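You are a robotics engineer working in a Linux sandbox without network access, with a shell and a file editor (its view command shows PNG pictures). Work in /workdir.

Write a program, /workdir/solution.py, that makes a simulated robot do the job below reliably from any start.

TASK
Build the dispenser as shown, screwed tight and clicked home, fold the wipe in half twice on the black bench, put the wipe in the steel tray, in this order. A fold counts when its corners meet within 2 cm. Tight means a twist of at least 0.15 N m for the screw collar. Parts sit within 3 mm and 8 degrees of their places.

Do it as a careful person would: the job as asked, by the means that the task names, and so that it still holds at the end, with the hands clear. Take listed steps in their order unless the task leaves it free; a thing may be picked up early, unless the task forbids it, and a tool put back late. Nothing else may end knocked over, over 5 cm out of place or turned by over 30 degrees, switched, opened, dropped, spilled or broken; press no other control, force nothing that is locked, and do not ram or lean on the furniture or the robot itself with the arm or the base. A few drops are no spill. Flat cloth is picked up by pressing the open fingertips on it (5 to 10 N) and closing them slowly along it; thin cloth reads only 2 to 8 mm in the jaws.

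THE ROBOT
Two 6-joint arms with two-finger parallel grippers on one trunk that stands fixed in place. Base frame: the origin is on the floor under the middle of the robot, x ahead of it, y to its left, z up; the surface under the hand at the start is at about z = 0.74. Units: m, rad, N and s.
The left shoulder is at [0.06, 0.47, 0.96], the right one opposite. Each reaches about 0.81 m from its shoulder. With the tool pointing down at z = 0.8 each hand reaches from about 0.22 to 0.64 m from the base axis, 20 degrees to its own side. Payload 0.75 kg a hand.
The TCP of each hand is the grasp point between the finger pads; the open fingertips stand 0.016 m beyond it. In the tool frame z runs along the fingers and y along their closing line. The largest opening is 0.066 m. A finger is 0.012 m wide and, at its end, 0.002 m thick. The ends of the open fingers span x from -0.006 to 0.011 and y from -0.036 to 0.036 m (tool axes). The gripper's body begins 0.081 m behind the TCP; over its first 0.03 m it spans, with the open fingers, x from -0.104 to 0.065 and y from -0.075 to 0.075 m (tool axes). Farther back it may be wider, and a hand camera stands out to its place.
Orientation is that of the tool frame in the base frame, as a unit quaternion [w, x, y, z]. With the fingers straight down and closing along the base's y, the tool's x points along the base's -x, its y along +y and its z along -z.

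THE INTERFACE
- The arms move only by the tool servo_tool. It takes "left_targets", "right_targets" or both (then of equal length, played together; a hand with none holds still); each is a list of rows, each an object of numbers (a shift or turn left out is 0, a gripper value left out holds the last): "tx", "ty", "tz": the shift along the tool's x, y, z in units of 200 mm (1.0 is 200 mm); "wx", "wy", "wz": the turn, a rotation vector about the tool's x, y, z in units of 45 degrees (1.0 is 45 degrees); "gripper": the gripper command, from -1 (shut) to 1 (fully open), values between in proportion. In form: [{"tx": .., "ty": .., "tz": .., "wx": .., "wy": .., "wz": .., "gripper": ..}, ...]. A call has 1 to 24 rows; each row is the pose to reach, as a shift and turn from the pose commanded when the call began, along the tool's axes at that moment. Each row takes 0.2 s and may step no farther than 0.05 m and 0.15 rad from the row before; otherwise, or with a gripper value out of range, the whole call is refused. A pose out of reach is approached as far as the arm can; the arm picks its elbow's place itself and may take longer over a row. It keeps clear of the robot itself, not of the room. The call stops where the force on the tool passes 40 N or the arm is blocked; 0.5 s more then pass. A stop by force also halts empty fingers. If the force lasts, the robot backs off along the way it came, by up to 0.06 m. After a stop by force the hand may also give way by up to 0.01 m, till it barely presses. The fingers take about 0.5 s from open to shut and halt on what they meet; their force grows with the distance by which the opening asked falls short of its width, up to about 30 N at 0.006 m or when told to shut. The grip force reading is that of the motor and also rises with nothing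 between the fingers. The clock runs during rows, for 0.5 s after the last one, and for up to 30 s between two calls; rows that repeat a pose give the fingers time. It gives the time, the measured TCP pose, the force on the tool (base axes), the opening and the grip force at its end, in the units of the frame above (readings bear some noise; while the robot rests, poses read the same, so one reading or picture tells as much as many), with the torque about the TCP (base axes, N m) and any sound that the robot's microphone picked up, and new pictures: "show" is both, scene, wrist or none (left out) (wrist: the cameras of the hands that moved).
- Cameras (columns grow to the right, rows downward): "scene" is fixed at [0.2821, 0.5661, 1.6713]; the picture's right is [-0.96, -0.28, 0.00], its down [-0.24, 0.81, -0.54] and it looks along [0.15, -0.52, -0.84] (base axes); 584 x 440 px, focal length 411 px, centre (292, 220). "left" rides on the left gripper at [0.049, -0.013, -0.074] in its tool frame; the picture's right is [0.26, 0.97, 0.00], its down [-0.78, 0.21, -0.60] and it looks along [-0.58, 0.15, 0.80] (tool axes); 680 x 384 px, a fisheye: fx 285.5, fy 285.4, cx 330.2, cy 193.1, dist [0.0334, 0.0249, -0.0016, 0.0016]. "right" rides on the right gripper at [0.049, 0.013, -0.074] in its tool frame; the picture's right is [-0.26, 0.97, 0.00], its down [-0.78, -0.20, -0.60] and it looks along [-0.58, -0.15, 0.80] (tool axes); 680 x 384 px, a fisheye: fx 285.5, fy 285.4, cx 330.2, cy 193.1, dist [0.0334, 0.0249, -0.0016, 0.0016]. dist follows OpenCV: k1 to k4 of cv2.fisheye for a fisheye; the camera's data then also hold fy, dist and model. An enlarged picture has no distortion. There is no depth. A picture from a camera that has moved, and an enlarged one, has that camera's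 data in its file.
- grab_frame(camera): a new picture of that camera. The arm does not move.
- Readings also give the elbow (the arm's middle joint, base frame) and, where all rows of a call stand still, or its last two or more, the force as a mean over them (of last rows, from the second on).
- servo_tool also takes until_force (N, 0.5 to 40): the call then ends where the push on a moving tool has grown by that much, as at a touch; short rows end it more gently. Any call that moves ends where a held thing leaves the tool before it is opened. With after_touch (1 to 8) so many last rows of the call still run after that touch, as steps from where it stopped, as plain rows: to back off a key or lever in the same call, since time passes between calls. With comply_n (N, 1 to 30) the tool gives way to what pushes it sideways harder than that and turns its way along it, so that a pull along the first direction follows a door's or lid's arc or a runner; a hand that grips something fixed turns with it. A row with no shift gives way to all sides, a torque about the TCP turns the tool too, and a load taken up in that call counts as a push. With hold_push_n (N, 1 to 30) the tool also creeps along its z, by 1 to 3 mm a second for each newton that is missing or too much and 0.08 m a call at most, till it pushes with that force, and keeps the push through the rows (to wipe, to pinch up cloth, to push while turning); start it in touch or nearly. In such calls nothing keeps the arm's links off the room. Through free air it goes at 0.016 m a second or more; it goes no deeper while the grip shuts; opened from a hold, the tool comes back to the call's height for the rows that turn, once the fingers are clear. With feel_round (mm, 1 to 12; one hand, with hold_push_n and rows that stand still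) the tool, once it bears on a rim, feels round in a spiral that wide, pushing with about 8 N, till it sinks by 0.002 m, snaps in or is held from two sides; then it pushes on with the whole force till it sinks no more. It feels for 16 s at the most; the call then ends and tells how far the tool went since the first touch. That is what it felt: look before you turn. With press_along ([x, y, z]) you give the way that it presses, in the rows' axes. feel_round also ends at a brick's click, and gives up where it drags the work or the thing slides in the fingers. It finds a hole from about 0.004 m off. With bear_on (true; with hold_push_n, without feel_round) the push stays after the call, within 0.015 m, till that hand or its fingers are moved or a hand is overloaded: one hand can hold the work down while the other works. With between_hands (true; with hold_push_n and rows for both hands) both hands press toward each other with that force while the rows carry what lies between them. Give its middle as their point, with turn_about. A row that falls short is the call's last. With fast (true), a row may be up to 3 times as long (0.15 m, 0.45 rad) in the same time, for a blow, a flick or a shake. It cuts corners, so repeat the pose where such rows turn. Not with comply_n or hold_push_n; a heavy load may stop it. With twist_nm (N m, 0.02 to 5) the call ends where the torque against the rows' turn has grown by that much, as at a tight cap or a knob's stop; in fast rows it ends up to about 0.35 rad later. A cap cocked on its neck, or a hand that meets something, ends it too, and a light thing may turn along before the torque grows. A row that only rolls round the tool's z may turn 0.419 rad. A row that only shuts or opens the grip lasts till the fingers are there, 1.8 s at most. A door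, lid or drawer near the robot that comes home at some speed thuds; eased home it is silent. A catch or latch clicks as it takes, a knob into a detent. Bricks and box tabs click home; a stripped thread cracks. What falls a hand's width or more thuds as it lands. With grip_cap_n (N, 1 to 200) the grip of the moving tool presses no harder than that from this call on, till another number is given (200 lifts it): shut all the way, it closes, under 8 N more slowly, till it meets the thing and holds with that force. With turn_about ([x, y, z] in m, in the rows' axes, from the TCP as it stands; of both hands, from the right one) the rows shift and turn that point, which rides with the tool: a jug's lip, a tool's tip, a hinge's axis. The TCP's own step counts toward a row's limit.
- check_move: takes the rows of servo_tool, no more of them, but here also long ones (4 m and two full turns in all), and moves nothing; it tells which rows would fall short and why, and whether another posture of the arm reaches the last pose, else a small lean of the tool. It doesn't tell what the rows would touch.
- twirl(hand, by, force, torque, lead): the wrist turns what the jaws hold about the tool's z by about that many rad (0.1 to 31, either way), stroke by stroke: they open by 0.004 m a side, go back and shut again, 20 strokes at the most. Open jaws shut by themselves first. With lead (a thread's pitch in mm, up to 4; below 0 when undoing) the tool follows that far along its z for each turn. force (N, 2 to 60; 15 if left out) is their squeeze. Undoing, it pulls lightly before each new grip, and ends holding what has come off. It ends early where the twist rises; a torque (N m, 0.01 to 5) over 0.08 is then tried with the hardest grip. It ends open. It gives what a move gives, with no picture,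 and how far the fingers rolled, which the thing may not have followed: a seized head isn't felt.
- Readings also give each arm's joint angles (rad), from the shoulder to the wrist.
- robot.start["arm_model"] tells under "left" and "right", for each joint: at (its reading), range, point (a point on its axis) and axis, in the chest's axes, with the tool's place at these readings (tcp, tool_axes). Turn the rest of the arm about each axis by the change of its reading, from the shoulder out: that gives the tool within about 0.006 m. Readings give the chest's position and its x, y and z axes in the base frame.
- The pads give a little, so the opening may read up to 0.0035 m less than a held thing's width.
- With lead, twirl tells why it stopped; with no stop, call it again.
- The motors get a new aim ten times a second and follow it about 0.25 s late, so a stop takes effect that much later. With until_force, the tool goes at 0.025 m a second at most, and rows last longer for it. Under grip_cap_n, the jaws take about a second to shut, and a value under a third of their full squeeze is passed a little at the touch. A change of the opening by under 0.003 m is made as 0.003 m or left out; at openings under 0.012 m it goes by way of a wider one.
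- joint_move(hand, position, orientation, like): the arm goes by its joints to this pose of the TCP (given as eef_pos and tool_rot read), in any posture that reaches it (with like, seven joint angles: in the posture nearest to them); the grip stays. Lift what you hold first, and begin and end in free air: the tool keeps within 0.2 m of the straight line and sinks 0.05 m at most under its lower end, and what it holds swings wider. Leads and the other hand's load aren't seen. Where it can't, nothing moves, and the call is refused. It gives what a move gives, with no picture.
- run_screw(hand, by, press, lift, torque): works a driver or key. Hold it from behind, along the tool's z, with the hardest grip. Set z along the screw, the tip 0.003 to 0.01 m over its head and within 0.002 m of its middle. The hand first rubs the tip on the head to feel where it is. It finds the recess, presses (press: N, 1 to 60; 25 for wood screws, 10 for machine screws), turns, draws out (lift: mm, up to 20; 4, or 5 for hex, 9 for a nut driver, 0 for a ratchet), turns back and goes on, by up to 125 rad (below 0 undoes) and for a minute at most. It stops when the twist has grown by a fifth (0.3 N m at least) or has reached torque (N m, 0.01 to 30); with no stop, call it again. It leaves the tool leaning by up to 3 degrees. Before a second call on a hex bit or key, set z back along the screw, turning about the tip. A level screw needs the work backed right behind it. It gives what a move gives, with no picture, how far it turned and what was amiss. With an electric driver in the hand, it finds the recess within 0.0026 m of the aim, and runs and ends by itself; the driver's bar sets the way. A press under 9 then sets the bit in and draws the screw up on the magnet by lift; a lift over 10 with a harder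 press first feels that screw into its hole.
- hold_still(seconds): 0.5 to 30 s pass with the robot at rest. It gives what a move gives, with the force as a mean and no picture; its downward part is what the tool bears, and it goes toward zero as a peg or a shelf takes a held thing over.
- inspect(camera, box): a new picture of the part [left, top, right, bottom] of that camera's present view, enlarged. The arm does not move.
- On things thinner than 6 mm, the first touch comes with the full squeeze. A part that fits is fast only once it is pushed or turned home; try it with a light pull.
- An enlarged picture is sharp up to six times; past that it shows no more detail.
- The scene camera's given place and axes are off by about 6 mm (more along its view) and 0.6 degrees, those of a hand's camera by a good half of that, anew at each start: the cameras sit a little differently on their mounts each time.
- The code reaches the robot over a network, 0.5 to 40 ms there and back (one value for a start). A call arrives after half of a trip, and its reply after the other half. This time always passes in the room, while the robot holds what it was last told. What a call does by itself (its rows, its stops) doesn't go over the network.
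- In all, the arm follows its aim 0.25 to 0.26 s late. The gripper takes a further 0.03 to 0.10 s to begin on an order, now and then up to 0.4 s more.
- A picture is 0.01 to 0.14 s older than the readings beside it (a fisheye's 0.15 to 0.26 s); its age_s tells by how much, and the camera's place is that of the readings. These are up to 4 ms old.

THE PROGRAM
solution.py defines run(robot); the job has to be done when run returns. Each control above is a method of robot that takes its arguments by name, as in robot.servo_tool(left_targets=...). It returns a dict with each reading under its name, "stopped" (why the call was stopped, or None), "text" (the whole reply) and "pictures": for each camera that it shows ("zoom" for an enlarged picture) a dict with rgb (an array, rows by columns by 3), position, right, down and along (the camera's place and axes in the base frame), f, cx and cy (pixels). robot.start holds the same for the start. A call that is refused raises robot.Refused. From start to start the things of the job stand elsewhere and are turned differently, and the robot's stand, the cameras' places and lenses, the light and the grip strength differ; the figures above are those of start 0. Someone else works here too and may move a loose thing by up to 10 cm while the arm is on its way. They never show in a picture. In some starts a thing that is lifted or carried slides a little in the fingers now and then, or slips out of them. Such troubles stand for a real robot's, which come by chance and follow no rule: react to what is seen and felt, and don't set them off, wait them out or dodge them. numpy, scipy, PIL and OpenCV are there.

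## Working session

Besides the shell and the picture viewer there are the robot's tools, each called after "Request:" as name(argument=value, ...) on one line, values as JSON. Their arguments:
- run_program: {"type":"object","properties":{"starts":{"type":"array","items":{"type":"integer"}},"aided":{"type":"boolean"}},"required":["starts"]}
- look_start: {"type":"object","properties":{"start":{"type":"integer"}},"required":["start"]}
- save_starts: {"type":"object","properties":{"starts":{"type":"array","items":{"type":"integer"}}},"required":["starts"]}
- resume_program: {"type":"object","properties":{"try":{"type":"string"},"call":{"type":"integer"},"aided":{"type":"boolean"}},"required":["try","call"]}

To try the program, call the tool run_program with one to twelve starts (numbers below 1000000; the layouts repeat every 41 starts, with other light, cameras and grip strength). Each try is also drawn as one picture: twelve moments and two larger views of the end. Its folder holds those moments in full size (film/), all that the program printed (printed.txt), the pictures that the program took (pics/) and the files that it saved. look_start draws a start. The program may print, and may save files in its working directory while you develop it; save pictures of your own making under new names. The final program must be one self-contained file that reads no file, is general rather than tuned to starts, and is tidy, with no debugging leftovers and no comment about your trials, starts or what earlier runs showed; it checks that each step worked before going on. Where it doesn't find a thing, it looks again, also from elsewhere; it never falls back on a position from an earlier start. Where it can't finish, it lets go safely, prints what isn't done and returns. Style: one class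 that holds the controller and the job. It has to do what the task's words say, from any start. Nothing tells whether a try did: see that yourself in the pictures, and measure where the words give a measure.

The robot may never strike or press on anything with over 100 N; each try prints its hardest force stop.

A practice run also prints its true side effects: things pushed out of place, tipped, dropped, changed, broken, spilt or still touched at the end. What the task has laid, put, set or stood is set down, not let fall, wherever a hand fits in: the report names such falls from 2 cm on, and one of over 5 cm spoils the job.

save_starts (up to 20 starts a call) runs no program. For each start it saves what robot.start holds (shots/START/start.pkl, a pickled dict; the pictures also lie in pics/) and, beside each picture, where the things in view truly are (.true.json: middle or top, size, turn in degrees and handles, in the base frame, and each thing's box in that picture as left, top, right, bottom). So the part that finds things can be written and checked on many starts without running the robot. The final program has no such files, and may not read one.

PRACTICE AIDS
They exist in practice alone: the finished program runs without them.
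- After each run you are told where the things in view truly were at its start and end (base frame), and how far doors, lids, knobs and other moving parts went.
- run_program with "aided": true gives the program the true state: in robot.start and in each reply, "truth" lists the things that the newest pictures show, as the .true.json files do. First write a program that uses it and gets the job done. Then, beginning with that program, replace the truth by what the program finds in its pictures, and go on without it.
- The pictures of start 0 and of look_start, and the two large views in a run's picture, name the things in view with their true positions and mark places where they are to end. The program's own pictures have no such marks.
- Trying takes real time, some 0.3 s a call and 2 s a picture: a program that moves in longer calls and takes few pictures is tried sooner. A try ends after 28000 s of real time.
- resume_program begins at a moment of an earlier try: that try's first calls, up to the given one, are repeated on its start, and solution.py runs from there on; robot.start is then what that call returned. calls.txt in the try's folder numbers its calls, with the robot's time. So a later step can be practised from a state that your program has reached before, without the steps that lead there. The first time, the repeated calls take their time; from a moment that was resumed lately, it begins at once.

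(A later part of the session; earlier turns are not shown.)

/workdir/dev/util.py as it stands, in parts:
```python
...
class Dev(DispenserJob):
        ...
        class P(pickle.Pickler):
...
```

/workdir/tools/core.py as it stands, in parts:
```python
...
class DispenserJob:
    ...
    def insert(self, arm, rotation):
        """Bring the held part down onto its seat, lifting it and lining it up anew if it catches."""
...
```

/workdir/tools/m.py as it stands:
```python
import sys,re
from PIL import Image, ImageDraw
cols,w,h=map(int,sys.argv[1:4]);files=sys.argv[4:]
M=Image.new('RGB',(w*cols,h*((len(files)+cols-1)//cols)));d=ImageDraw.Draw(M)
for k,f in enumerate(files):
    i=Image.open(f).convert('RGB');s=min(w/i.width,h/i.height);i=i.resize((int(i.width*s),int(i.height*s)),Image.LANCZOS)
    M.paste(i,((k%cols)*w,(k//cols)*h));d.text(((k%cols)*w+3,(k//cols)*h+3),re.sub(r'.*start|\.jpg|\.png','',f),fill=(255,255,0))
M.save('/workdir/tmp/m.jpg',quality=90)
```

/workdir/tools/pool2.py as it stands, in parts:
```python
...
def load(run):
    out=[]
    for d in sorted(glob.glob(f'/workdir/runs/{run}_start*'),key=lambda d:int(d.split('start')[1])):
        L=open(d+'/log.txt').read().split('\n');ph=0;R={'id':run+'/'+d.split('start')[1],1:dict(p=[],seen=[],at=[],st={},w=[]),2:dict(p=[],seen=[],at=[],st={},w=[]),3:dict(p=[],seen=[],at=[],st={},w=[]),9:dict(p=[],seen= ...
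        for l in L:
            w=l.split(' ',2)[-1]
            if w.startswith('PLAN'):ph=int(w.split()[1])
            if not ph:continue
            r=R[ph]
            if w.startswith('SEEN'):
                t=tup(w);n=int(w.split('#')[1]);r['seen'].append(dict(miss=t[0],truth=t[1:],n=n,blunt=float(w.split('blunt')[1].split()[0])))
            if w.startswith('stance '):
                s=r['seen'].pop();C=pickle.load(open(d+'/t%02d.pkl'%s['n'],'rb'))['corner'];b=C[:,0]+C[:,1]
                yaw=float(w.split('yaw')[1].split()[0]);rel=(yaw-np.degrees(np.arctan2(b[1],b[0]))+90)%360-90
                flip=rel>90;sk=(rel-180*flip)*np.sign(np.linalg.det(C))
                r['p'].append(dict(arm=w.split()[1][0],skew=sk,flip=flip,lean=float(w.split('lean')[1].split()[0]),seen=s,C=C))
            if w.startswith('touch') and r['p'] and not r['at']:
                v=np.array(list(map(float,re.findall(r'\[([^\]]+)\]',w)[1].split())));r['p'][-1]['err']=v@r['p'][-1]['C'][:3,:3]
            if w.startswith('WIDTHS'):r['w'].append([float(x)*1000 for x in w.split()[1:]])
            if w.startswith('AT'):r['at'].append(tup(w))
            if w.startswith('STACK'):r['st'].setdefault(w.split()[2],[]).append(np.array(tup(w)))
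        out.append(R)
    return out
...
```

```bash
cd /workdir && cat > tmp/p3.py <<'EOF'
import sys;sys.path.insert(0,'tools')
from pool2 import *
for run in sys.argv[1:]:
  for R in load(run):
    r=R[2]
    if 'smooth' not in r['st'] or r['p'][0]['skew']<-5:continue
    S=r['st']['smooth'][0];La=r['st']['laid'][0]
    if np.abs(S[1:]).max()>60:continue
    d='/workdir/runs/'+R['id'].replace('/','_start')
    if not r['seen']:continue
    s=r['seen'][0];P=pickle.load(open(d+'/t%02d.pkl'%s['n'],'rb'));I=np.linalg.inv(P['corner'])
    tips=[(I@T@[0.004,0,0.016,1])[:3]*1000 for T in P['tools']];tip=tips[r['p'][0]['arm']=='r']
    own=(P['own']@I[:3,:3].T+I[:3,3])*1000;held=own[own[:,2]>40]-tip
    B=min(s['truth'],key=lambda p:p[2]) if s['truth'] else np.zeros(3)
    top=lambda S:((S[2]+S[3])/2-S[1]/2)
    print('%-7s'%R['id'],'w',np.round(sum(r['w'],[]),1),'pinch',*[t[:2]-r['p'][0]['seen']['miss']-r['p'][0]['err'][:2] for t in r['p'][0]['seen']['truth']],'Mseen',r['p'][1]['seen']['miss']-r['p'][0]['seen']['miss'],'| seen',s['miss'],'B',B[:2],'held',*held.round(),'| laid',top(La),'smooth',top(S))
EOF
python tmp/p3.py 036 037 | sed 's/\. / /g; s/\.\]/]/g; s/  */ /g; s/\[ /[/g'; python tools/m.py 3 640 480 $(for s in 55 57 58; do ls runs/037_start$s/t*_found.jpg | sed -n 2p; done) $(for s in 41 46 49 50 58 60; do ls runs/037_start$s/t*_down.jpg | sed -n 2p; done)
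```

```text
036/0 w [4 3.2] pinch [9.4 3.1] [0.4 -1.9] Mseen [-3 13] | seen [-3 11] B [2 18] held [12 -11 -6] [18 -13 0] | laid [-5 2 19] smooth [-10 -0.5 13 ]
036/1 w [1.4 2.4] pinch [-0.4 7.7] [1.6 6.7] Mseen [10 4] | seen [-7 4] B [-4 6] held [6 -4 2] [6 -4 2] | laid [24.5 26.5 16.5] smooth [18.5 22.5 9.5]
036/2 w [2.4 2 ] pinch [1.4 0.9] [1.4 3.9] Mseen [-1 6] | seen [13 -26] B [12 -14] held [13 -12 -6] [15 -15 7] | laid [-12.5 14.5 25.5] smooth [-26 7 1]
036/3 w [2.9 2.9] pinch [10.6 -1.5] [3.6 0.5] Mseen [-5 10] | seen [2 13] B [6 17] held [5 -9 -2] [7 -14 6] | laid [-13.5 7.5 10 ] smooth [-15.5 5.5 8 ]
036/13 w [2.6 2.2] pinch [11.1 3.2] [3.1 0.2] Mseen [-7 11] | seen [8 9] B [9 12] held [10 -11 -3] [16 -16 3] | laid [-10.5 -4 25 ] smooth [-16.5 -12 5 ]
036/16 w [2.7 2 ] pinch [7.8 4.7] [-3.2 0.7] Mseen [-7 10] | seen [9 2] B [15 9] held [12 -11 -2] [19 -14 6] | laid [-16.5 -9 24 ] smooth [-25.5 -11 13 ]
036/19 w [2.6 1.9] pinch [7.8 4 ] [1.8 -0 ] Mseen [-6 12] | seen [15 -23] B [18 -26] held [13 -17 1] [18 -22 8] | laid [-11 11.5 29 ] smooth [-25 11 8]
037/41 w [2.5 1.9] pinch [13 9.9] [1 2.9] Mseen [-6 -3] | seen [6 -5] B [5 -2] held [2 -8 -3] [4 -16 -3] | laid [16 7 23.5] smooth [5.5 2.5 11.5]
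037/44 w [1.9 1.6 2.2] pinch [10.2 16.2] [2.2 2.2] Mseen [-3 -2] | seen [15 37] B [-8 70] held [3 -1 -1] [9 -9 5] | laid [59 -23.5 20.5] smooth [21 -33.5 3.5]
037/46 w [2.2 1.6 3.2] pinch [6.8 13.9] [2.8 1.9] Mseen [-2 3] | seen [-5 18] B [-3 27] held [7 -6 -2] [12 -11 6] | laid [18 -8.5 22.5] smooth [12.5 -15 3.5]
037/49 w [3 1.5 3.6] pinch [20.5 23.1] [3.5 2.1] Mseen [-3 10] | seen [25 12] B [20 20] held [-1 -0 6] [12 -13 17] | laid [2 3 23] smooth [-7 -0.5 9.5]
037/50 w [3.2 2.5] pinch [6.5 -1 ] [0.5 2 ] Mseen [-4 8] | seen [-2 6] B [1 3] held [13 -15 3] [16 -12 0] | laid [4.5 6 21.5] smooth [-3.5 0 9.5]
037/52 w [2.2 2.1] pinch [6.4 -4 ] [2.4 -2 ] Mseen [7 6] | seen [7 -6] B [10 -9] held [15 -18 -0] [15 -8 1] | laid [-2.5 12 25.5] smooth [-12.5 12 13 ]
037/57 w [2.2 2.2] pinch [10.8 0.3] [-1.2 22.3] Mseen [3 -9] | seen [6 6] B [10 15] held [13 -6 -8] [0 5 -4] | laid [13.5 3 13 ] smooth [-2.5 4 12 ]
037/58 w [3 3.4] pinch [3.2 4.2] [1.2 1.2] Mseen [-5 13] | seen [11 -16] B [8 -7] held [-0 -3 15] [15 -16 5] | laid [3 1 13.5] smooth [1 -3.5 5.5]
037/60 w [2.4 2 ] pinch [6.1 4.2] [0.1 0.2] Mseen [-5 8] | seen [5 6] B [8 9] held [16 -8 -7] [17 -17 -10] | laid [-4.5 -2 23.5] smooth [-14 -5 9.5]
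```

View /workdir/tmp/m.jpg

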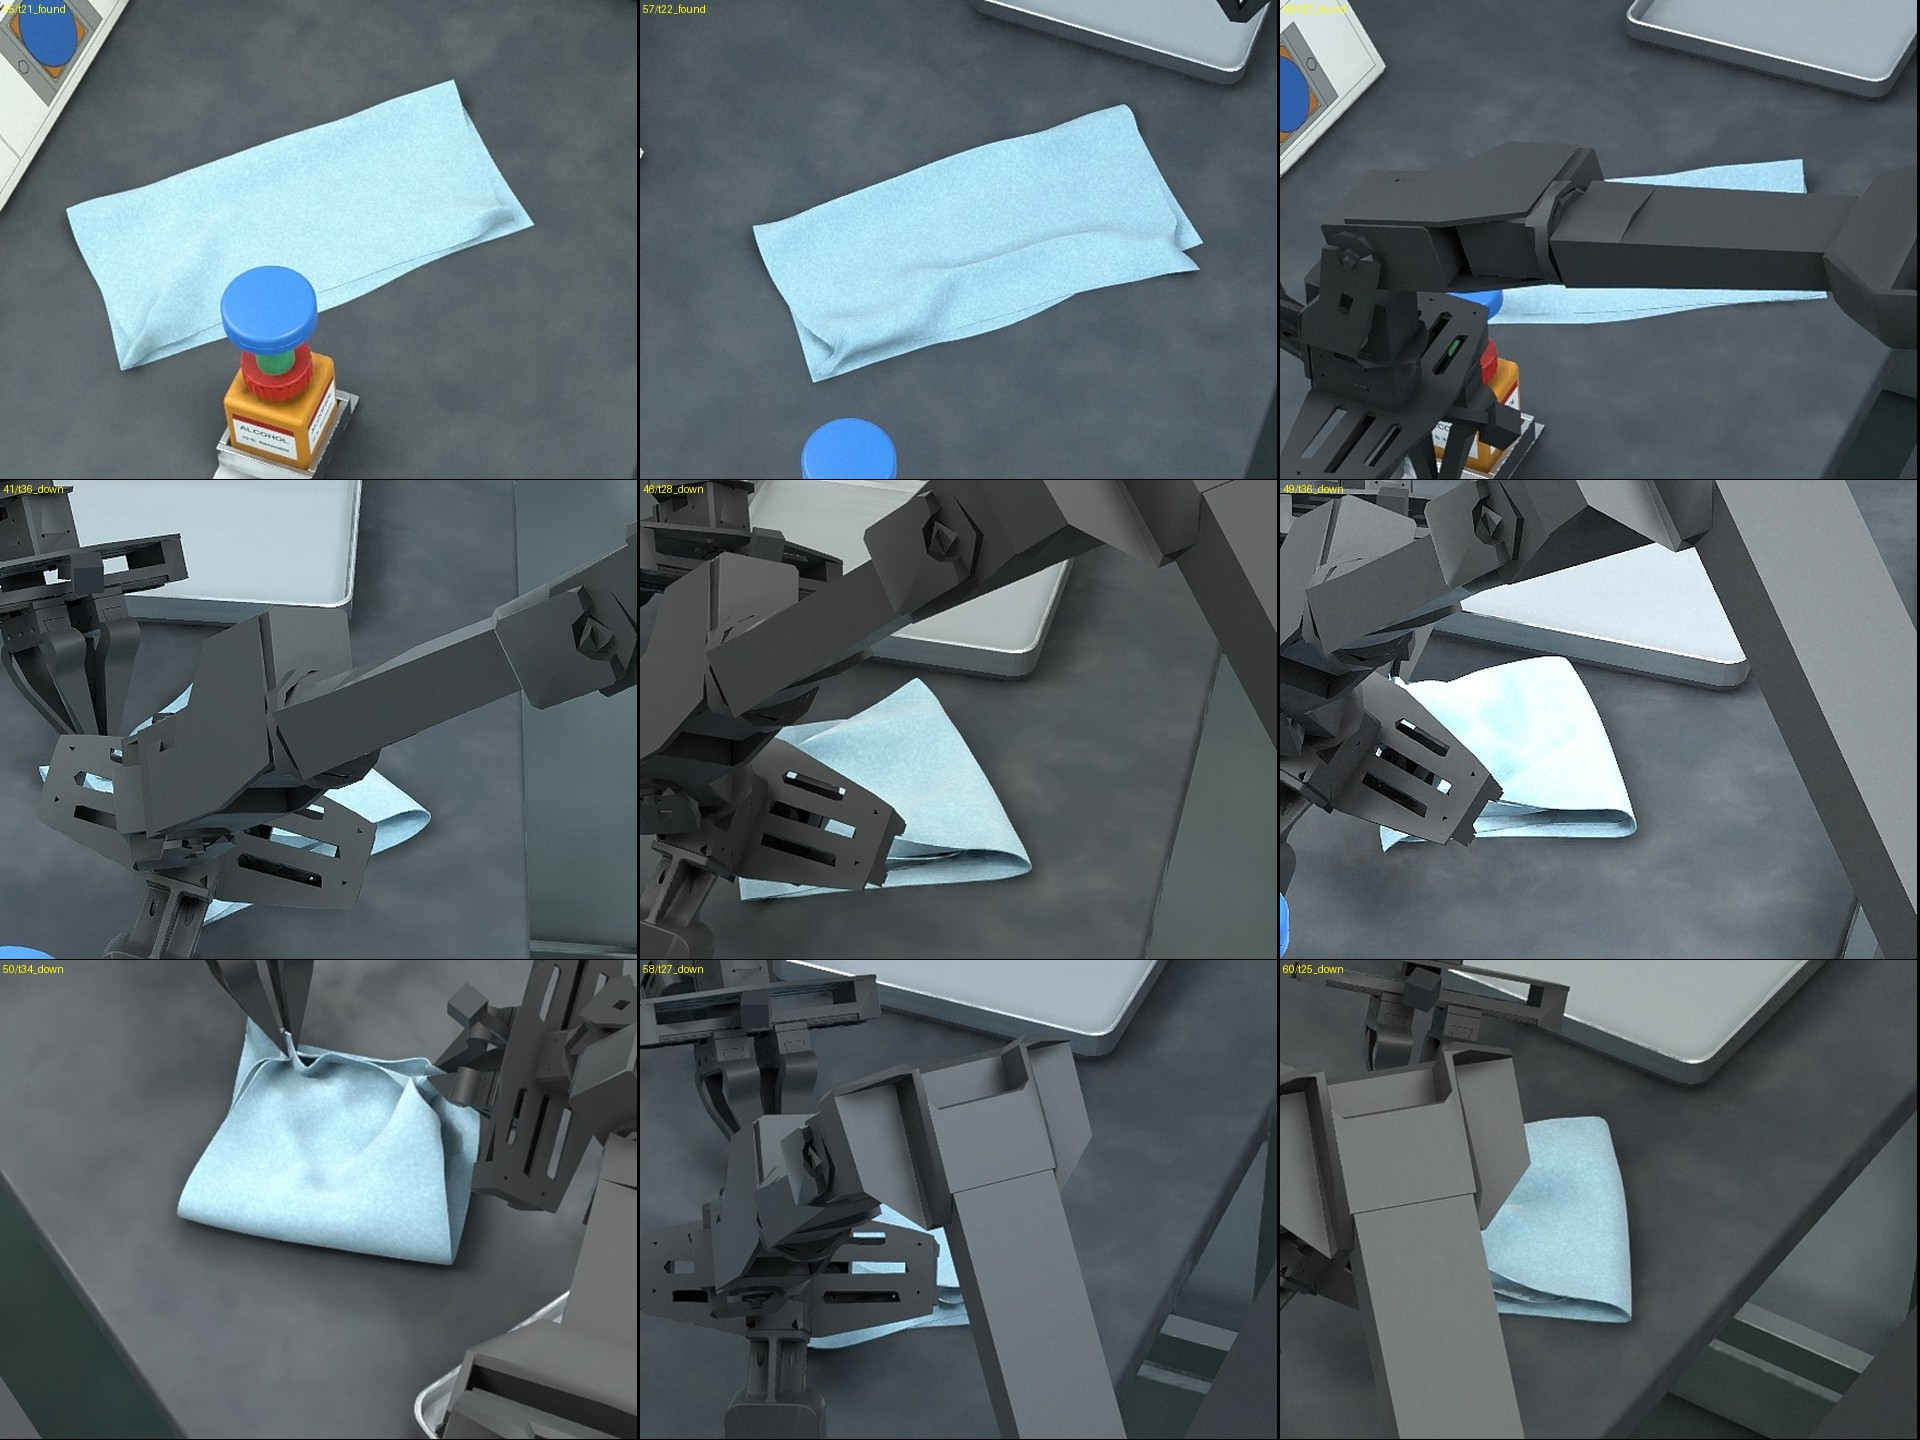

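```bash
cd /workdir && wc -l src/*.py && cat src/70_wipe.py
```

```text
   106 src/00_head.py
    72 src/05_shapes.py
   111 src/06_parts.py
    37 src/10_class.py
   227 src/20_arm.py
   223 src/30_vision.py
   199 src/40_survey.py
   106 src/50_plan.py
   471 src/60_build.py
   556 src/70_wipe.py
    30 src/80_job.py
     4 src/90_run.py
  2142 total

    # ------------------------------------------------------------------ seeing the wipe

    @staticmethod
    def paleness(view, colours):
        """How much brighter and bluer than the bench in a view these colours are: about 1 for the wipe."""
        pixels = view.rgb[::4, ::4].reshape(-1, 3)
        share = pixels[:, 1] / np.percentile(pixels[:, 1], 98)
        ratios = np.log((colours + 5) / (np.median(pixels[np.abs(share - 0.48) < 0.17], axis=0) + 5))
        red, green, blue = np.moveaxis(ratios, -1, 0)
        return np.maximum(green, 0.1 * green) + 1.4 * np.maximum(green + blue - 2 * red, 0)

    def cloth(self, views, centre, reach, cell):
        """Points of the largest pale patch on the bench within reach of a centre, and points seen to be bare."""
        counts = np.full(2, 4 * int(reach / cell / 2))
        origin = centre[:2] - (counts - 1) * cell / 2
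        points = np.dstack([origin + np.moveaxis(np.indices(counts), 0, 2) * cell, np.full(counts, BENCH)])
        votes = 0
        for view in views:
            image, weight = self.chart(view, origin, cell, counts, BENCH + 0.003)
            votes += weight * np.sign(self.paleness(view, cv2.GaussianBlur(image, (0, 0), 0.8)) - 0.5)
        free = (self.room_at(points) > 0) & (np.abs(apply(inverse(self.places['tray'].pose), points)).max(2) > 0.112)
        patches, _ = ndimage.label(ndimage.binary_opening((votes > 0) & free))
        return points[patches == np.bincount(patches.ravel(), minlength=2)[1:].argmax() + 1], points[votes < 0]

    def overlook(self, centre, aside=0.0):
        """Three pictures from the right hand, high over a spot or a little to one side of it."""
        arm = self.right
        way = azimuth(centre - arm.shoulder) + aside
        spot = arm.shoulder + heading(way) * np.clip(norm((centre - arm.shoulder)[:2]) - 0.12, 0.3, 0.45)
        return self.tour(arm, [(*spot[:2], 0.97, way + yaw, lean, way) for yaw, lean in ((0.6, 0), (0, -0.35), (-0.6, 0))])

    def find_tray(self):
        """See where the tray stands now, and map the room that is left over the bench."""
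        last = self.places.pop('tray', None)
        views = self.overlook(last.pose[:3, 3]) if last else []
        if not (last and self.locate('tray', views, (last.pose[:3, 3], 0.13))
                or self.locate('tray', views + self.tour(self.right, STATIONS['right']), TRAY_AREA)):
            raise Mishap('the tray is nowhere to be seen')
        self.map_room()

    def find_wipe(self):
        """Look down on the wipe; gives its corners, in the order of the supposed outline whose sides it has."""
        centre, views = self.outlines[0].mean(0), []
        for aside in (0, 0.25, -0.25):
            views += self.overlook(centre, aside)
            points, bare = self.cloth(views, centre, 0.32, 0.002)
            self.show_cloth('wipe', views, centre, 0.32, 0.002, points)  # dev
            for outline in self.outlines if len(points) > 2000 else ():
                centre, corner = points.mean(0), self.corner(outline, 0, 1)
                first = self.bisector(corner) + np.pi
                first += wrap(np.radians(cv2.minAreaRect(points[:, :2].astype(np.float32))[2] + 45) - first, np.pi / 2)
                ways = first - np.sign(np.linalg.det(corner)) * np.arange(4) * np.pi / 2
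                seen = np.array([self.apex(points, heading(way)) for way in ways])
                beside = np.vstack([seen + 0.012 * heading(ways + side) for side in (-np.pi / 2, np.pi / 2)])
                whole = cKDTree(bare).query(beside)[0].max() < 0.005
                self.note('OUTLINE', *seen[:, :2], self.sides(seen), self.sides(outline), whole)  # dev
                if np.abs(self.sides(seen) - self.sides(outline)).max() < 0.035 and (whole or aside < 0):
                    self.outlines = [seen]
                    return seen
        raise Unfinished("the wipe doesn't lie flat and square")

    @staticmethod
    def sides(outline):
        return norm(outline - np.roll(outline, -1, axis=0))

    @staticmethod
    def apex(points, outward):
        """Where the two edges meet that bound the points at a right-angled corner."""
        sides = [heading(azimuth(outward) + way * np.pi / 4) for way in (-1, 1)]
        near = points[points @ outward > (points @ outward).max() - 0.018]
        return Z * BENCH + sum(side * np.percentile(near @ side, 99) for side in sides)

    def find_corner(self, arm, corner, reach, bluntness=0.02):
        """How far from its supposed place the hand's camera shows a corner of the wipe, or None if it doesn't."""
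        view, point = self.look(arm), corner[:3, 3]
        points, bare = self.cloth([view], point, reach + 0.025, 0.001)
        self.show_cloth('corner', [view], point, reach + 0.025, 0.001, points, corner)  # dev
        if len(points) < 300:
            return None
        apex = self.apex(points, -heading(self.bisector(corner)))
        self.seen(arm, corner, apex - point, np.sum(norm(bare - apex) < 0.015), norm(points - apex).min())  # dev
        plain = np.sum(norm(bare - apex) < 0.015) > 100 and norm(points - apex).min() < bluntness
        return apex - point if plain and norm(apex - point) < reach else None

    # ------------------------------------------------------------------ planning for the wipe

    @staticmethod
    def corner(outline, index, other):
        """The frame of a corner of an outline: its y runs along the edge to the other corner, its x along the second."""
        edges = unit(outline[[(2 * index - other) % 4, other % 4]] - outline[index])
        return pose(outline[index], np.vstack([edges, Z]).T)

    @staticmethod
    def bisector(corner):
        return azimuth(corner[:, 0] + corner[:, 1])

    @staticmethod
    def halved_pose(outline):
        """The frame of the halved wipe: in the middle of its open side, with x toward the crease."""
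        return pose(outline[:2].mean(0), turn(Z * (azimuth(outline[0] - outline[1]) - np.pi / 2)))

    @staticmethod
    def tiptoe(point, yaws, leans):
        """Tool poses with the fingertips at a point; a lean is a level vector, as long as the fingers lean that way."""
        T = np.zeros((*np.shape(leans)[:-1], 4, 4)) + np.eye(4)
        turns = Rotation.from_rotvec(np.cross(leans, Z)) * Rotation.from_rotvec(np.multiply.outer(yaws, Z))
        T[..., :3, :3] = turns.as_matrix() @ downward(0)
        return shifted(T, point - T[..., :3, :3] @ TIP + Z * 0.005 * np.abs(T[..., 2, :1]))

    def posture(self, stance):
        return self.joints(stance.arm, self.tiptoe(stance.point, stance.yaw, stance.lean))

    def map_room(self):
        """Note for each cell over the bench how far it is from the nearest thing."""
        tops, rim = np.full(MAP_SIZE[:2], -1), apply(self.places['tray'].pose, resample(FORMS['tray'].lines[0], CELL)[0])
        cells = np.clip(np.round((np.vstack([self.obstacles('tray'), rim]) - MAP_ORIGIN) / CELL).astype(int), 0, MAP_SIZE - 1)
        np.maximum.at(tops, tuple(cells[:, :2].T), cells[:, 2])
        self.room = ndimage.distance_transform_edt(ndimage.grey_closing(tops, 5)[..., None] < np.arange(MAP_SIZE[2])) * CELL

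    def room_at(self, points):
        cells = np.clip(((points - MAP_ORIGIN) / CELL + 0.5).astype(int), 0, MAP_SIZE - 1)
        return self.room[cells[..., 0], cells[..., 1], cells[..., 2]]

    def spare_room(self, outline):
        """How far the wipe would lie from the things on the bench and from its front edge."""
        rim = resample(outline, 0.015)[0]
        return min(self.room_at(rim).min(), outline[:, 0].min() - self.places['nest'].pose[0, 3] + NEST_SETBACK)

    def leeway(self, arm, point, postures, opening):
        """The room round hand and forearm in each posture with the fingertips at a point, and the hand's probes."""
        q = postures + arm.errors[:6]
        elbow = Rotation.from_euler('ZY', np.c_[q[:, 0], q[:, 1] + q[:, 2]])
        turns = (elbow * Rotation.from_euler('ZYZ', q[:, 3:])).as_matrix().transpose(0, 2, 1)
        point = point + Z * 0.005 * np.abs(turns[:, :1, 2:])
        hand = point + (HAND_PROBES[:, :3] + np.outer(HAND_PROBES[:, 4], Y * opening) - TIP) @ turns
        forearm = point - [TIP + Z * arm.lengths[2]] @ turns - elbow.apply(Z)[:, None] * np.arange(0, 0.25, 0.04)[:, None]
        rooms = np.minimum(self.room_at(hand), hand[..., 2] - BENCH + 0.012) - HAND_PROBES[:, 3]
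        return np.minimum(rooms.min(1), self.room_at(forearm).min(1) - 0.05), hand

    def stance(self, arm, corner, gap, spots, yaws, leans, costs, opening=0.02, before=None):
        """The cheapest of these yaws and leans with which the fingertips can stand at spots in a corner's frame.

        The hand keeps within gap of the fingertips on the side of the other hand, and clear of things on its way
        from the stance before. A cost of 100 or more means that it is out of easy reach or short of room.
        """
        yaws = yaws + np.zeros(len(leans))
        for point in apply(corner, spots):
            T = self.tiptoe(point, yaws, leans)
            q, strain = self.joints(arm, T), self.strain(arm, T)
            costs = costs + strain ** 2 + 100 * (strain > 0.95) * strain + 100 * (np.abs(q[:, 5] - q[:, 0] + yaws) > np.pi)
            q, yaws, leans, costs = (each[costs < costs.min() + 50] for each in (q, yaws, leans, costs))
            room, hand = self.leeway(arm, point, q, opening)
            room = np.minimum(room, gap - ((hand - point) @ corner[:3, 1]).max(1))
            for share in (0.25, 0.5, 0.75) if before else ():
                between = point + share * (before.point - point), q + share * (self.posture(before) - q)
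                room = np.minimum(room, self.leeway(arm, *between, opening)[0] + 0.005)
            costs = costs + 0.5 * np.exp(-np.maximum(room, 0) / 0.01) + (room < 0) * (100 - 1e4 * room)
        best = costs.argmin()
        return Record(arm=arm, point=apply(corner, spots[0]), yaw=yaws[best], lean=leans[best], cost=costs[best])

    def pinching(self, route):
        """The stance for pinching the wipe at the start of a route, with both fingertips down."""
        style, (skews, tilts) = route.style, np.mgrid[-0.2:0.2:3j, -1:1:41j].reshape(2, -1)
        spots, leans = np.outer([style.bite, style.bite + style.give], X + Y), heading(route.yaw + skews) * tilts[:, None]
        costs = 2.5 * norm(leans - heading(self.bisector(route.source)) * style.lean) ** 2 + 12 * skews ** 2
        return self.stance(route.arm, route.source, style.gap, spots, route.yaw + skews, leans, costs, style.opening)

    def pressing(self, arm, frame, spots, yaw):
        """The stance for pressing both open fingertips on spots of the wipe."""
        leans = np.outer(np.arange(-20, 21) * 0.05, heading(yaw))
        return self.stance(arm, frame, np.inf, spots, yaw, leans, norm(leans) ** 2, OPENING)

    def passing(self, route, stop, before=None, watch=False):
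        """The stance at a stop of a hand's route; with watch, its camera shows the bench round the target."""
        target, pinch, (*spot, swivel, over, care) = route.target, route.pinch, stop
        side, twists = np.sign(np.linalg.det(target)), TWISTS if before else [0]
        wanted = (turn(Z * (route.turn + side * swivel)) @ turn(np.cross(Z, route.source[:3, 0]) * over)
                  @ self.tiptoe(0, pinch.yaw, pinch.lean)[:3, :3])
        rest, rough = downward(0) @ wanted.T @ TILTS, pinch.yaw + route.turn + side * (swivel + 0.62 * over)
        yaws = rough + np.clip(wrap(azimuth(rest[:, 0] + np.cross(rest[:, 1], Z)) - rough), -0.5, 0.5)
        yaws, leans = np.add.outer(twists, yaws).ravel(), np.tile(LEANS, (len(twists), 1))
        T = self.tiptoe(apply(target, spot), yaws, leans)
        costs = care * np.arccos(np.clip((np.sum(T[:, :3, :3] * wanted, (1, 2)) - 1) / 2, -1, 1)) ** 2
        costs += 3 * np.repeat(twists, len(LEANS)) ** 2
        if watch:
            here, around = self.tool(route.arm), apply(target, lathe((0, 15), (0, 40))[::6])
            around = apply(here, (around - T[:, None, :3, 3]) @ T[:, :3, :3]).reshape(-1, 3)
            costs -= 5 * self.in_sight(self.imagine(route.arm, here), around).reshape(len(T), -1).mean(1)
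        stance = self.stance(route.arm, target, route.style.gap, [spot], yaws, leans, costs, before=before)  # dev
        stance.rest = np.degrees(np.abs(turn_vector(self.tiptoe(0, stance.yaw, stance.lean)[:3, :3] @ wanted.T) @ target[:3, 1::-1]))  # dev
        return stance  # dev
        return self.stance(route.arm, target, route.style.gap, [spot], yaws, leans, costs, before=before)

    def plan_route(self, arm, source, target, style, limit):
        """How a hand, either way round, can bring a part of the wipe from source to target at a cost under the limit."""
        best, way = Record(cost=np.inf), azimuth(source[:3, 3] - arm.shoulder)
        if limit <= 0 or max(norm(T[:2, 3] - arm.shoulder[:2]) for T in (source, target)) > REACH:
            return best
        for yaw in way + wrap(self.bisector(source) - way + np.array([0, np.pi])):
            route = Record(arm=arm, source=source, target=target, style=style, yaw=yaw,
                           turn=wrap(azimuth(target[:, 1]) - azimuth(source[:, 1])))
            route.pinch, ends = self.pinching(route), [stops[-1] for stops, _, _ in style.legs.values()]
            route.cost = route.pinch.cost
            for stop in (ends[-1], *ends[:-1][:2]):
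                if route.cost < min(limit, best.cost):
                    route.cost += self.passing(route, stop).cost
            if route.cost < min(limit, best.cost):
                best = route
        return best

    def plan_routes(self, before, after, sources, targets, style, limit):
        """How both hands can bring two corners of one outline to two corners of another."""
        plan = Record(cost=0, routes=[])
        for arm, way in zip(self.arms, (1, -1)):
            plan.routes.append(self.plan_route(arm, self.corner(before, *sources[::way]), self.corner(after, *targets[::way]),
                                               style, limit - plan.cost))
            plan.cost += plan.routes[-1].cost
        return plan

    def plan_laying(self, outline, limit):
        """How to draw the folded wipe by its closed corner over the rim of the tray and into its middle."""
        best, tray, source = Record(cost=np.inf), self.places['tray'].pose, self.corner(outline, 2, 3)
        for way in np.pi / 2 + wrap(azimuth(tray[:, 0]), np.pi / 2) + np.array([-0.6, 0.6]):
            change = wrap(way - self.bisector(source))
            target = pose(tray[:3, 3] - heading(way) * 0.105 - Y * 0.008, turn(Z * change) @ source[:3, :3])
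            tail = apply(source, (0.07, 0.07, 0)) - target[:3, 3]
< truncated lines 242-310 >
...4, i][::way], [0, 1][::way], FIRST_FOLD,
                                        bound - min(site.cost, self.sites[0].cost + SLIDING))
                cost = plan.cost + min(site.cost, self.plan_slide(site.outline, min(site.cost, bound - plan.cost)).cost)
                if cost < bound:
                    best = Record(cost=cost + 0.04 / site.room, work=self.fold_once, routes=plan.routes, result=site.outline)
        return best

    # ------------------------------------------------------------------ handling the wipe

    @staticmethod
    def displaced(stance, shift):
        return Record(**{**vars(stance), 'point': stance.point + shift})

    def hover(self, stance, opening):
        self.travel(stance.arm, self.tiptoe(stance.point + Z * 0.035, stance.yaw, stance.lean), opening)

    def make_way(self, stance):
        """Take the other hand away if it is near where this one is to work."""
        other = self.arms[stance.arm is self.left]
        if norm(self.tool(other)[:3, 3] - stance.point) < 0.3:
            self.park(other)

    def touch_down(self, stance):
        """Set the open fingertips on the bench and bear on them; gives how far they have strayed as they landed."""
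        arm, goal = stance.arm, self.tiptoe(stance.point, stance.yaw, stance.lean)
        self.move(arm, shifted(goal, Z * 0.012), speed=0.01, relax=True)
        self.settle(arm, shifted(goal, Z * 0.012), TIP, 0.0015)
        self.move(arm, shifted(goal, -Z * 0.001), speed=0.005, free=False, steady=True)
        for _ in range(4):
            before = self.tool(arm)
            self.press(arm, TIP, 4)
            self.note('touch', arm.name, offset(goal, before, TIP)[:3], offset(goal, self.tool(arm), TIP)[:3], 'roll', self.tool(arm)[2, 1], arm.force)  # dev
            if offset(before, self.tool(arm), TIP)[2] > -0.0012:
                break
        return offset(goal, self.tool(arm), TIP)[:3] * [1, 1, 0]

    def gather(self, routes):
        """Shut the jaws slowly along the bench, giving way inward as the corners rise between them."""
        starts = [self.tool(route.arm) for route in routes]
        for _ in range(4):
            widths, moves = np.r_[np.arange(0, max(route.arm.width for route in routes), 0.005)[::-1], 0, 0], []
            for route, start in zip(routes, starts):
                arm, give = route.arm, route.source[:3, :3] @ (X + Y) * route.style.give
                openings = np.minimum(widths, arm.width)
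                path = [self.joints(arm, shifted(start, give * (1 - opening / route.style.opening))) for opening in openings]
                moves.append((arm, path + self.loading(arm, TIP, 3), openings))
            if not self.drive(moves, free=False, steady=True, grip_cap_n=200)['stopped']:
                break

    def carry(self, stops, speed, force=0.0):
        """Move the hands together through the stops, each a list of stances; the fingertips go straight."""
        arms, postures, rows = [stance.arm for stance in stops[0]], np.array([list(map(self.posture, stop)) for stop in stops]), []
        for before, after in zip(postures, postures[1:]):
            ends = [(self.tool(arm, a), self.tool(arm, b)) for arm, a, b in zip(arms, before, after)]
            length = max(max(norm(offset(A, B, TIP)[:3]) / speed, angle_between(A, B) / max(0.08, 2.4 * speed)) for A, B in ends)
            for share in self.eased(length):
                poses = map(self.tool, arms, before + share * (after - before))
                rows.append([self.joints(arm, shifted(T, apply(A + share * (B - A) - T, TIP)))
                             for arm, T, (A, B) in zip(arms, poses, ends)])
        paths = np.swapaxes(np.add(rows, [self.loading(arm, TIP, force) for arm in arms]), 0, 1)
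        for _ in range(4):
            if not self.drive([(arm, path, None) for arm, path in zip(arms, paths)], free=False)['stopped']:
                return
            paths = paths[:, sum(norm(path - arm.q) for arm, path in zip(arms, paths)).argmin():]
        raise Mishap('a hand is blocked')

    def follow(self, routes, leg):
        """Move the hands through a leg of their routes."""
        ways, ((*stops, last), speed, watchers) = [], routes[0].style.legs[leg]
        for index, route in enumerate(routes):
            way = [route.stance]
            for stop in stops:
                way.append(self.passing(route, stop, way[-1]))
            route.stance = self.passing(route, last, way[-1], index < watchers)
            ways.append(way + [route.stance])
        self.note('stances', leg, *[[(round(s.cost), 'bend', *map(round, s.rest), 'yaw', round(np.degrees(s.yaw)), *(np.linalg.solve(r.target[:3, :3], s.lean)[:2] * 100).round().astype(int).tolist()) for s in way[1:]] for r, way in zip(routes, ways)])  # dev
        self.carry(list(zip(*ways)), speed)
        self.probe('wipe', leg)  # dev

    def straddle(self, route, deeper):
        """Set a hand's fingertips on either side of the corner that it is to pinch."""
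        self.hover(self.pinching(route), route.style.opening)
        miss = self.find_corner(route.arm, route.source, 0.04)
        if miss is None:
            self.hover(self.displaced(self.pinching(route), route.source[:3, :3] @ [-0.012, -0.012, 0.025]), route.style.opening)
            miss = self.find_corner(route.arm, route.source, 0.04)
        if miss is None:
            raise Mishap('a corner of the wipe is not where it was')
        route.source = shifted(route.source, miss)
        route.stance = route.pinch = self.displaced(self.pinching(route), route.source[:3, :3] @ (X + Y) * deeper)
        self.note('stance', route.arm.name, route.stance.point, 'yaw', np.degrees(route.stance.yaw), 'lean', route.stance.lean @ heading(self.bisector(route.source)), 'cost', route.stance.cost, 'seen', miss)  # dev
        stray = self.touch_down(route.stance)
        if norm(stray) > 0.0022:
            self.touch_down(self.displaced(route.stance, -0.8 * stray))

    def pinch(self, routes):
        """Take hold of the wipe where the routes begin and lift it a little."""
        self.routes = routes  # dev
        for attempt in range(5):
            for route in routes:
                self.straddle(route, 0.0015 * min(attempt, 2))
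            self.gather(routes)
            down = [self.displaced(route.stance, apply(self.tool(route.arm), TIP) - route.stance.point) for route in routes]
            for route, stance in zip(routes, down):
                route.stance = self.displaced(stance, route.source[:3, :3] @ [0.005, 0, 0.035])
            self.carry([down, [route.stance for route in routes]], 0.012)
            for route in routes:
                self.anchor(route.arm)
            self.note('WIDTHS', *[route.arm.width for route in routes])  # dev
            routes = [route for route in routes if not (route.style.firm if attempt < 2 else 0.0006) < route.arm.width < 0.012]
            if not routes:
                return
        raise Mishap("the wipe can't be pinched")

    def release(self, routes):
        """Open the jaws no more than the cloth needs and draw the fingers out of it."""
        for stance in (route.stance for route in routes):
            self.settle(stance.arm, self.tiptoe(stance.point, stance.yaw, stance.lean), TIP, 0.002)
        self.probe('wipe', 'down')  # dev
        self.call('servo_tool', **{route.arm.name + '_targets': [{'gripper': self.grip_value(route.style.slack)}] * 3
                                   for route in routes})
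        for route in routes:
            self.carry([[route.stance], [self.displaced(route.stance, route.target[:3, :3] @ route.style.exit)]], 0.01)
        self.probe('wipe', 'laid')  # dev

    def aim_at_corners(self, routes, reach, bluntness):
        """Look where the two corners lie that the held ones are to meet; tells whether they lie flat and near by."""
        misses = [self.find_corner(route.arm, route.target, reach, bluntness) for route in routes]
        if any(miss is None for miss in misses):
            return False
        along = routes[0].target[:3, 0]
        ahead = np.outer(misses @ along, along)
        for route, shift in zip(routes, ahead + (misses - ahead).mean(0)):
            route.target = shifted(route.target, shift)
        return True

    def fold_once(self, routes):
        """Let the open wipe hang from two corners, lay its lower half on the bench and the upper half on that."""
        self.pinch(routes)
        for attempt in range(4):
            for leg in ('hang', 'land', 'return'):
                self.follow(routes, leg)
            if self.aim_at_corners(routes, 0.045 + 0.01 * attempt, 0.005 + 0.003 * attempt):
                break
        self.follow(routes, 'approach')
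        self.aim_at_corners(routes, 0.03, 0.008)
        self.follow(routes, 'lay')
        self.release(routes)

    def fold_again(self, routes):
        """Draw the halved wipe back by one end, turn that end over onto the other and smooth the open side."""
        (first, second), along, across = routes, *routes[0].target[:3, :2].T
        planned = np.array([route.source[:3, 3] for route in routes])
        self.pinch(routes)
        misses = [route.source[:3, 3] for route in routes] - planned
        skew = along * (along @ (misses[1] - misses[0]))
        first.target, second.target = shifted(first.target, misses[0]), shifted(second.target, misses[0] + skew)
        self.follow(routes, 'haul')
        self.follow(routes, 'return')
        miss = self.find_corner(first.arm, shifted(first.target, along * 0.022), 0.06)
        ahead, aside = (0, 0) if miss is None else (0.82 * miss @ along, 0.54 * miss @ across)
        second.target, pivot = shifted(second.target, -2 * skew), apply(first.target, (0.27, 0.07, 0))
        for route in routes:
            overhang = 8.8 * (np.clip(route.arm.width, 0.0015, 0.0028) - 0.0023)    # a thicker pinch holds more of the corner
            route.target = shifted(turned(route.target, np.cross(across, along) * aside / 0.24, pivot), along * (ahead + overhang))
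        self.follow(routes, 'lay')
        self.release(routes)
        self.smooth(first.target)
        self.probe('wipe', 'smooth')  # dev

    def smooth(self, corner):
        """Walk the fingertips from the crease to a corner: the rear one pins the wipe while the other strokes ahead."""
        options = [self.pressing(arm, corner, [(0.1, 0.02, 0), (0.03, 0.02, 0)], azimuth(corner[:, 1]) + half_turns * np.pi)
                   for arm in self.arms for half_turns in (-1, 0, 1)]
        stance, ahead = min(options, key=lambda option: option.cost), -corner[:3, 0]
        if stance.cost > 130:
            return
        arm, openings, start = stance.arm, np.linspace(0.013, 0.063, 10), self.tiptoe(stance.point, stance.yaw, stance.lean)
        self.note('smooth', arm.name, stance.cost, stance.lean)  # dev
        self.make_way(stance)
        self.hover(self.displaced(stance, Z * 0.005), openings[0])
        self.touch_down(self.displaced(stance, Z * 0.003))
        rear = stance.point - ahead * openings[0] / 2
        for step in range(3):
            way = 1 - 2 * (step % 2)
            pin = rear + ahead * (step // 2 * np.ptp(openings) + step % 2 * openings[-1])
            pin[2] = BENCH + offset(start, self.tool(arm), TIP)[2] - abs(self.tool(arm)[2, 1]) * arm.width / 2 - 0.001
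            widths, tilt = np.pad(openings[::way], 1, 'edge'), np.cross(ahead, Z) * way * 0.08
            path = [self.joints(arm, turned(shifted(start, pin - stance.point + ahead * way * width / 2), tilt, pin))
                    for width in widths]
            self.drive([(arm, path + self.loading(arm, TIP, 3), widths)], free=False)
            T = self.tool(arm)  # dev
            self.note('walk', step, *sorted([apply(inverse(corner) @ T, TIP + Y * s * arm.width / 2) for s in (1, -1)], key=lambda p: -p[0]), arm.force)  # dev
        self.rise(arm, 0.04)

    def slide(self, stances):
        """Press both fingertips on the wipe and take it along over the bench."""
        arm = stances[0].arm
        self.hover(stances[0], OPENING)
        self.touch_down(stances[0])
        for before, after in zip(stances, stances[1:]):
            sunk = offset(self.tiptoe(before.point, before.yaw, before.lean), self.tool(arm), TIP)[2]
            self.carry([[self.displaced(stance, Z * sunk)] for stance in (before, after)], 0.008, force=7)
            self.note('slide', arm.name, offset(self.tiptoe(after.point, after.yaw, after.lean), self.tool(arm), TIP), arm.force)  # dev
        self.rise(arm, 0.04)
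        self.probe('wipe', 'slid')  # dev

    def stand_back(self):
        """Let go of the wipe, if a hand still holds it, and take both hands away."""
        for arm in self.arms:
            if arm.width < 0.012:
                self.jaws(arm, 0.03)
        for arm in self.arms:
            self.park(arm)

    def fold_wipe(self):
        """Work on the wipe till a look shows it folded twice."""
        for attempt in range(8):
            self.stand_back()
            outline = self.find_wipe()
            folds = round(4 - self.sides(outline).sum() / SIDE)
            self.probe('wipe', 'found')  # dev
            if folds == 2:
                return
            for limit in (100, 400):
                plan = (self.plan_first_fold, self.plan_second_fold)[folds](outline, limit)
                if folds == 1 and attempt < 5:
                    plan = min(plan, self.plan_slide(outline, min(limit, plan.cost)), key=lambda each: each.cost)
                if plan.cost < np.inf:
                    break
            else:
                raise Unfinished('the arms have no room to fold the wipe')
            self.outlines.insert(0, plan.result)
            self.planned(plan)  # dev
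            plan.work(plan.routes)
        raise Unfinished("the wipe doesn't stay folded")

    def lay_in_tray(self):
        """Draw the folded wipe into the tray and see that none of it is left outside."""
        self.stand_back()
        self.find_tray()
        plan = self.plan_laying(self.find_wipe(), 600)
        if plan.cost == np.inf:
            raise Unfinished("the folded wipe can't be reached")
        self.planned(plan)  # dev
        self.pinch(plan.routes)
        self.follow(plan.routes, 'lift')
        self.follow(plan.routes, 'lay')
        self.release(plan.routes)
        centre = self.places['tray'].pose[:3, 3]
        views = self.overlook(centre + Y * 0.1)
        self.locate('tray', views, (centre, 0.13))
        outside, _ = self.cloth(views, centre + Y * 0.1, 0.24, 0.002)
        self.show_cloth('tray', views, centre + Y * 0.1, 0.24, 0.002, outside)  # dev
        self.note('OUTSIDE', len(outside))  # dev
        if len(outside) > 1500:
            raise Mishap('the wipe is not in the tray')

    def show_cloth(self, *words): pass  # dev
    def planned(self, *words): pass  # dev
    def seen(self, *words): pass  # dev
```

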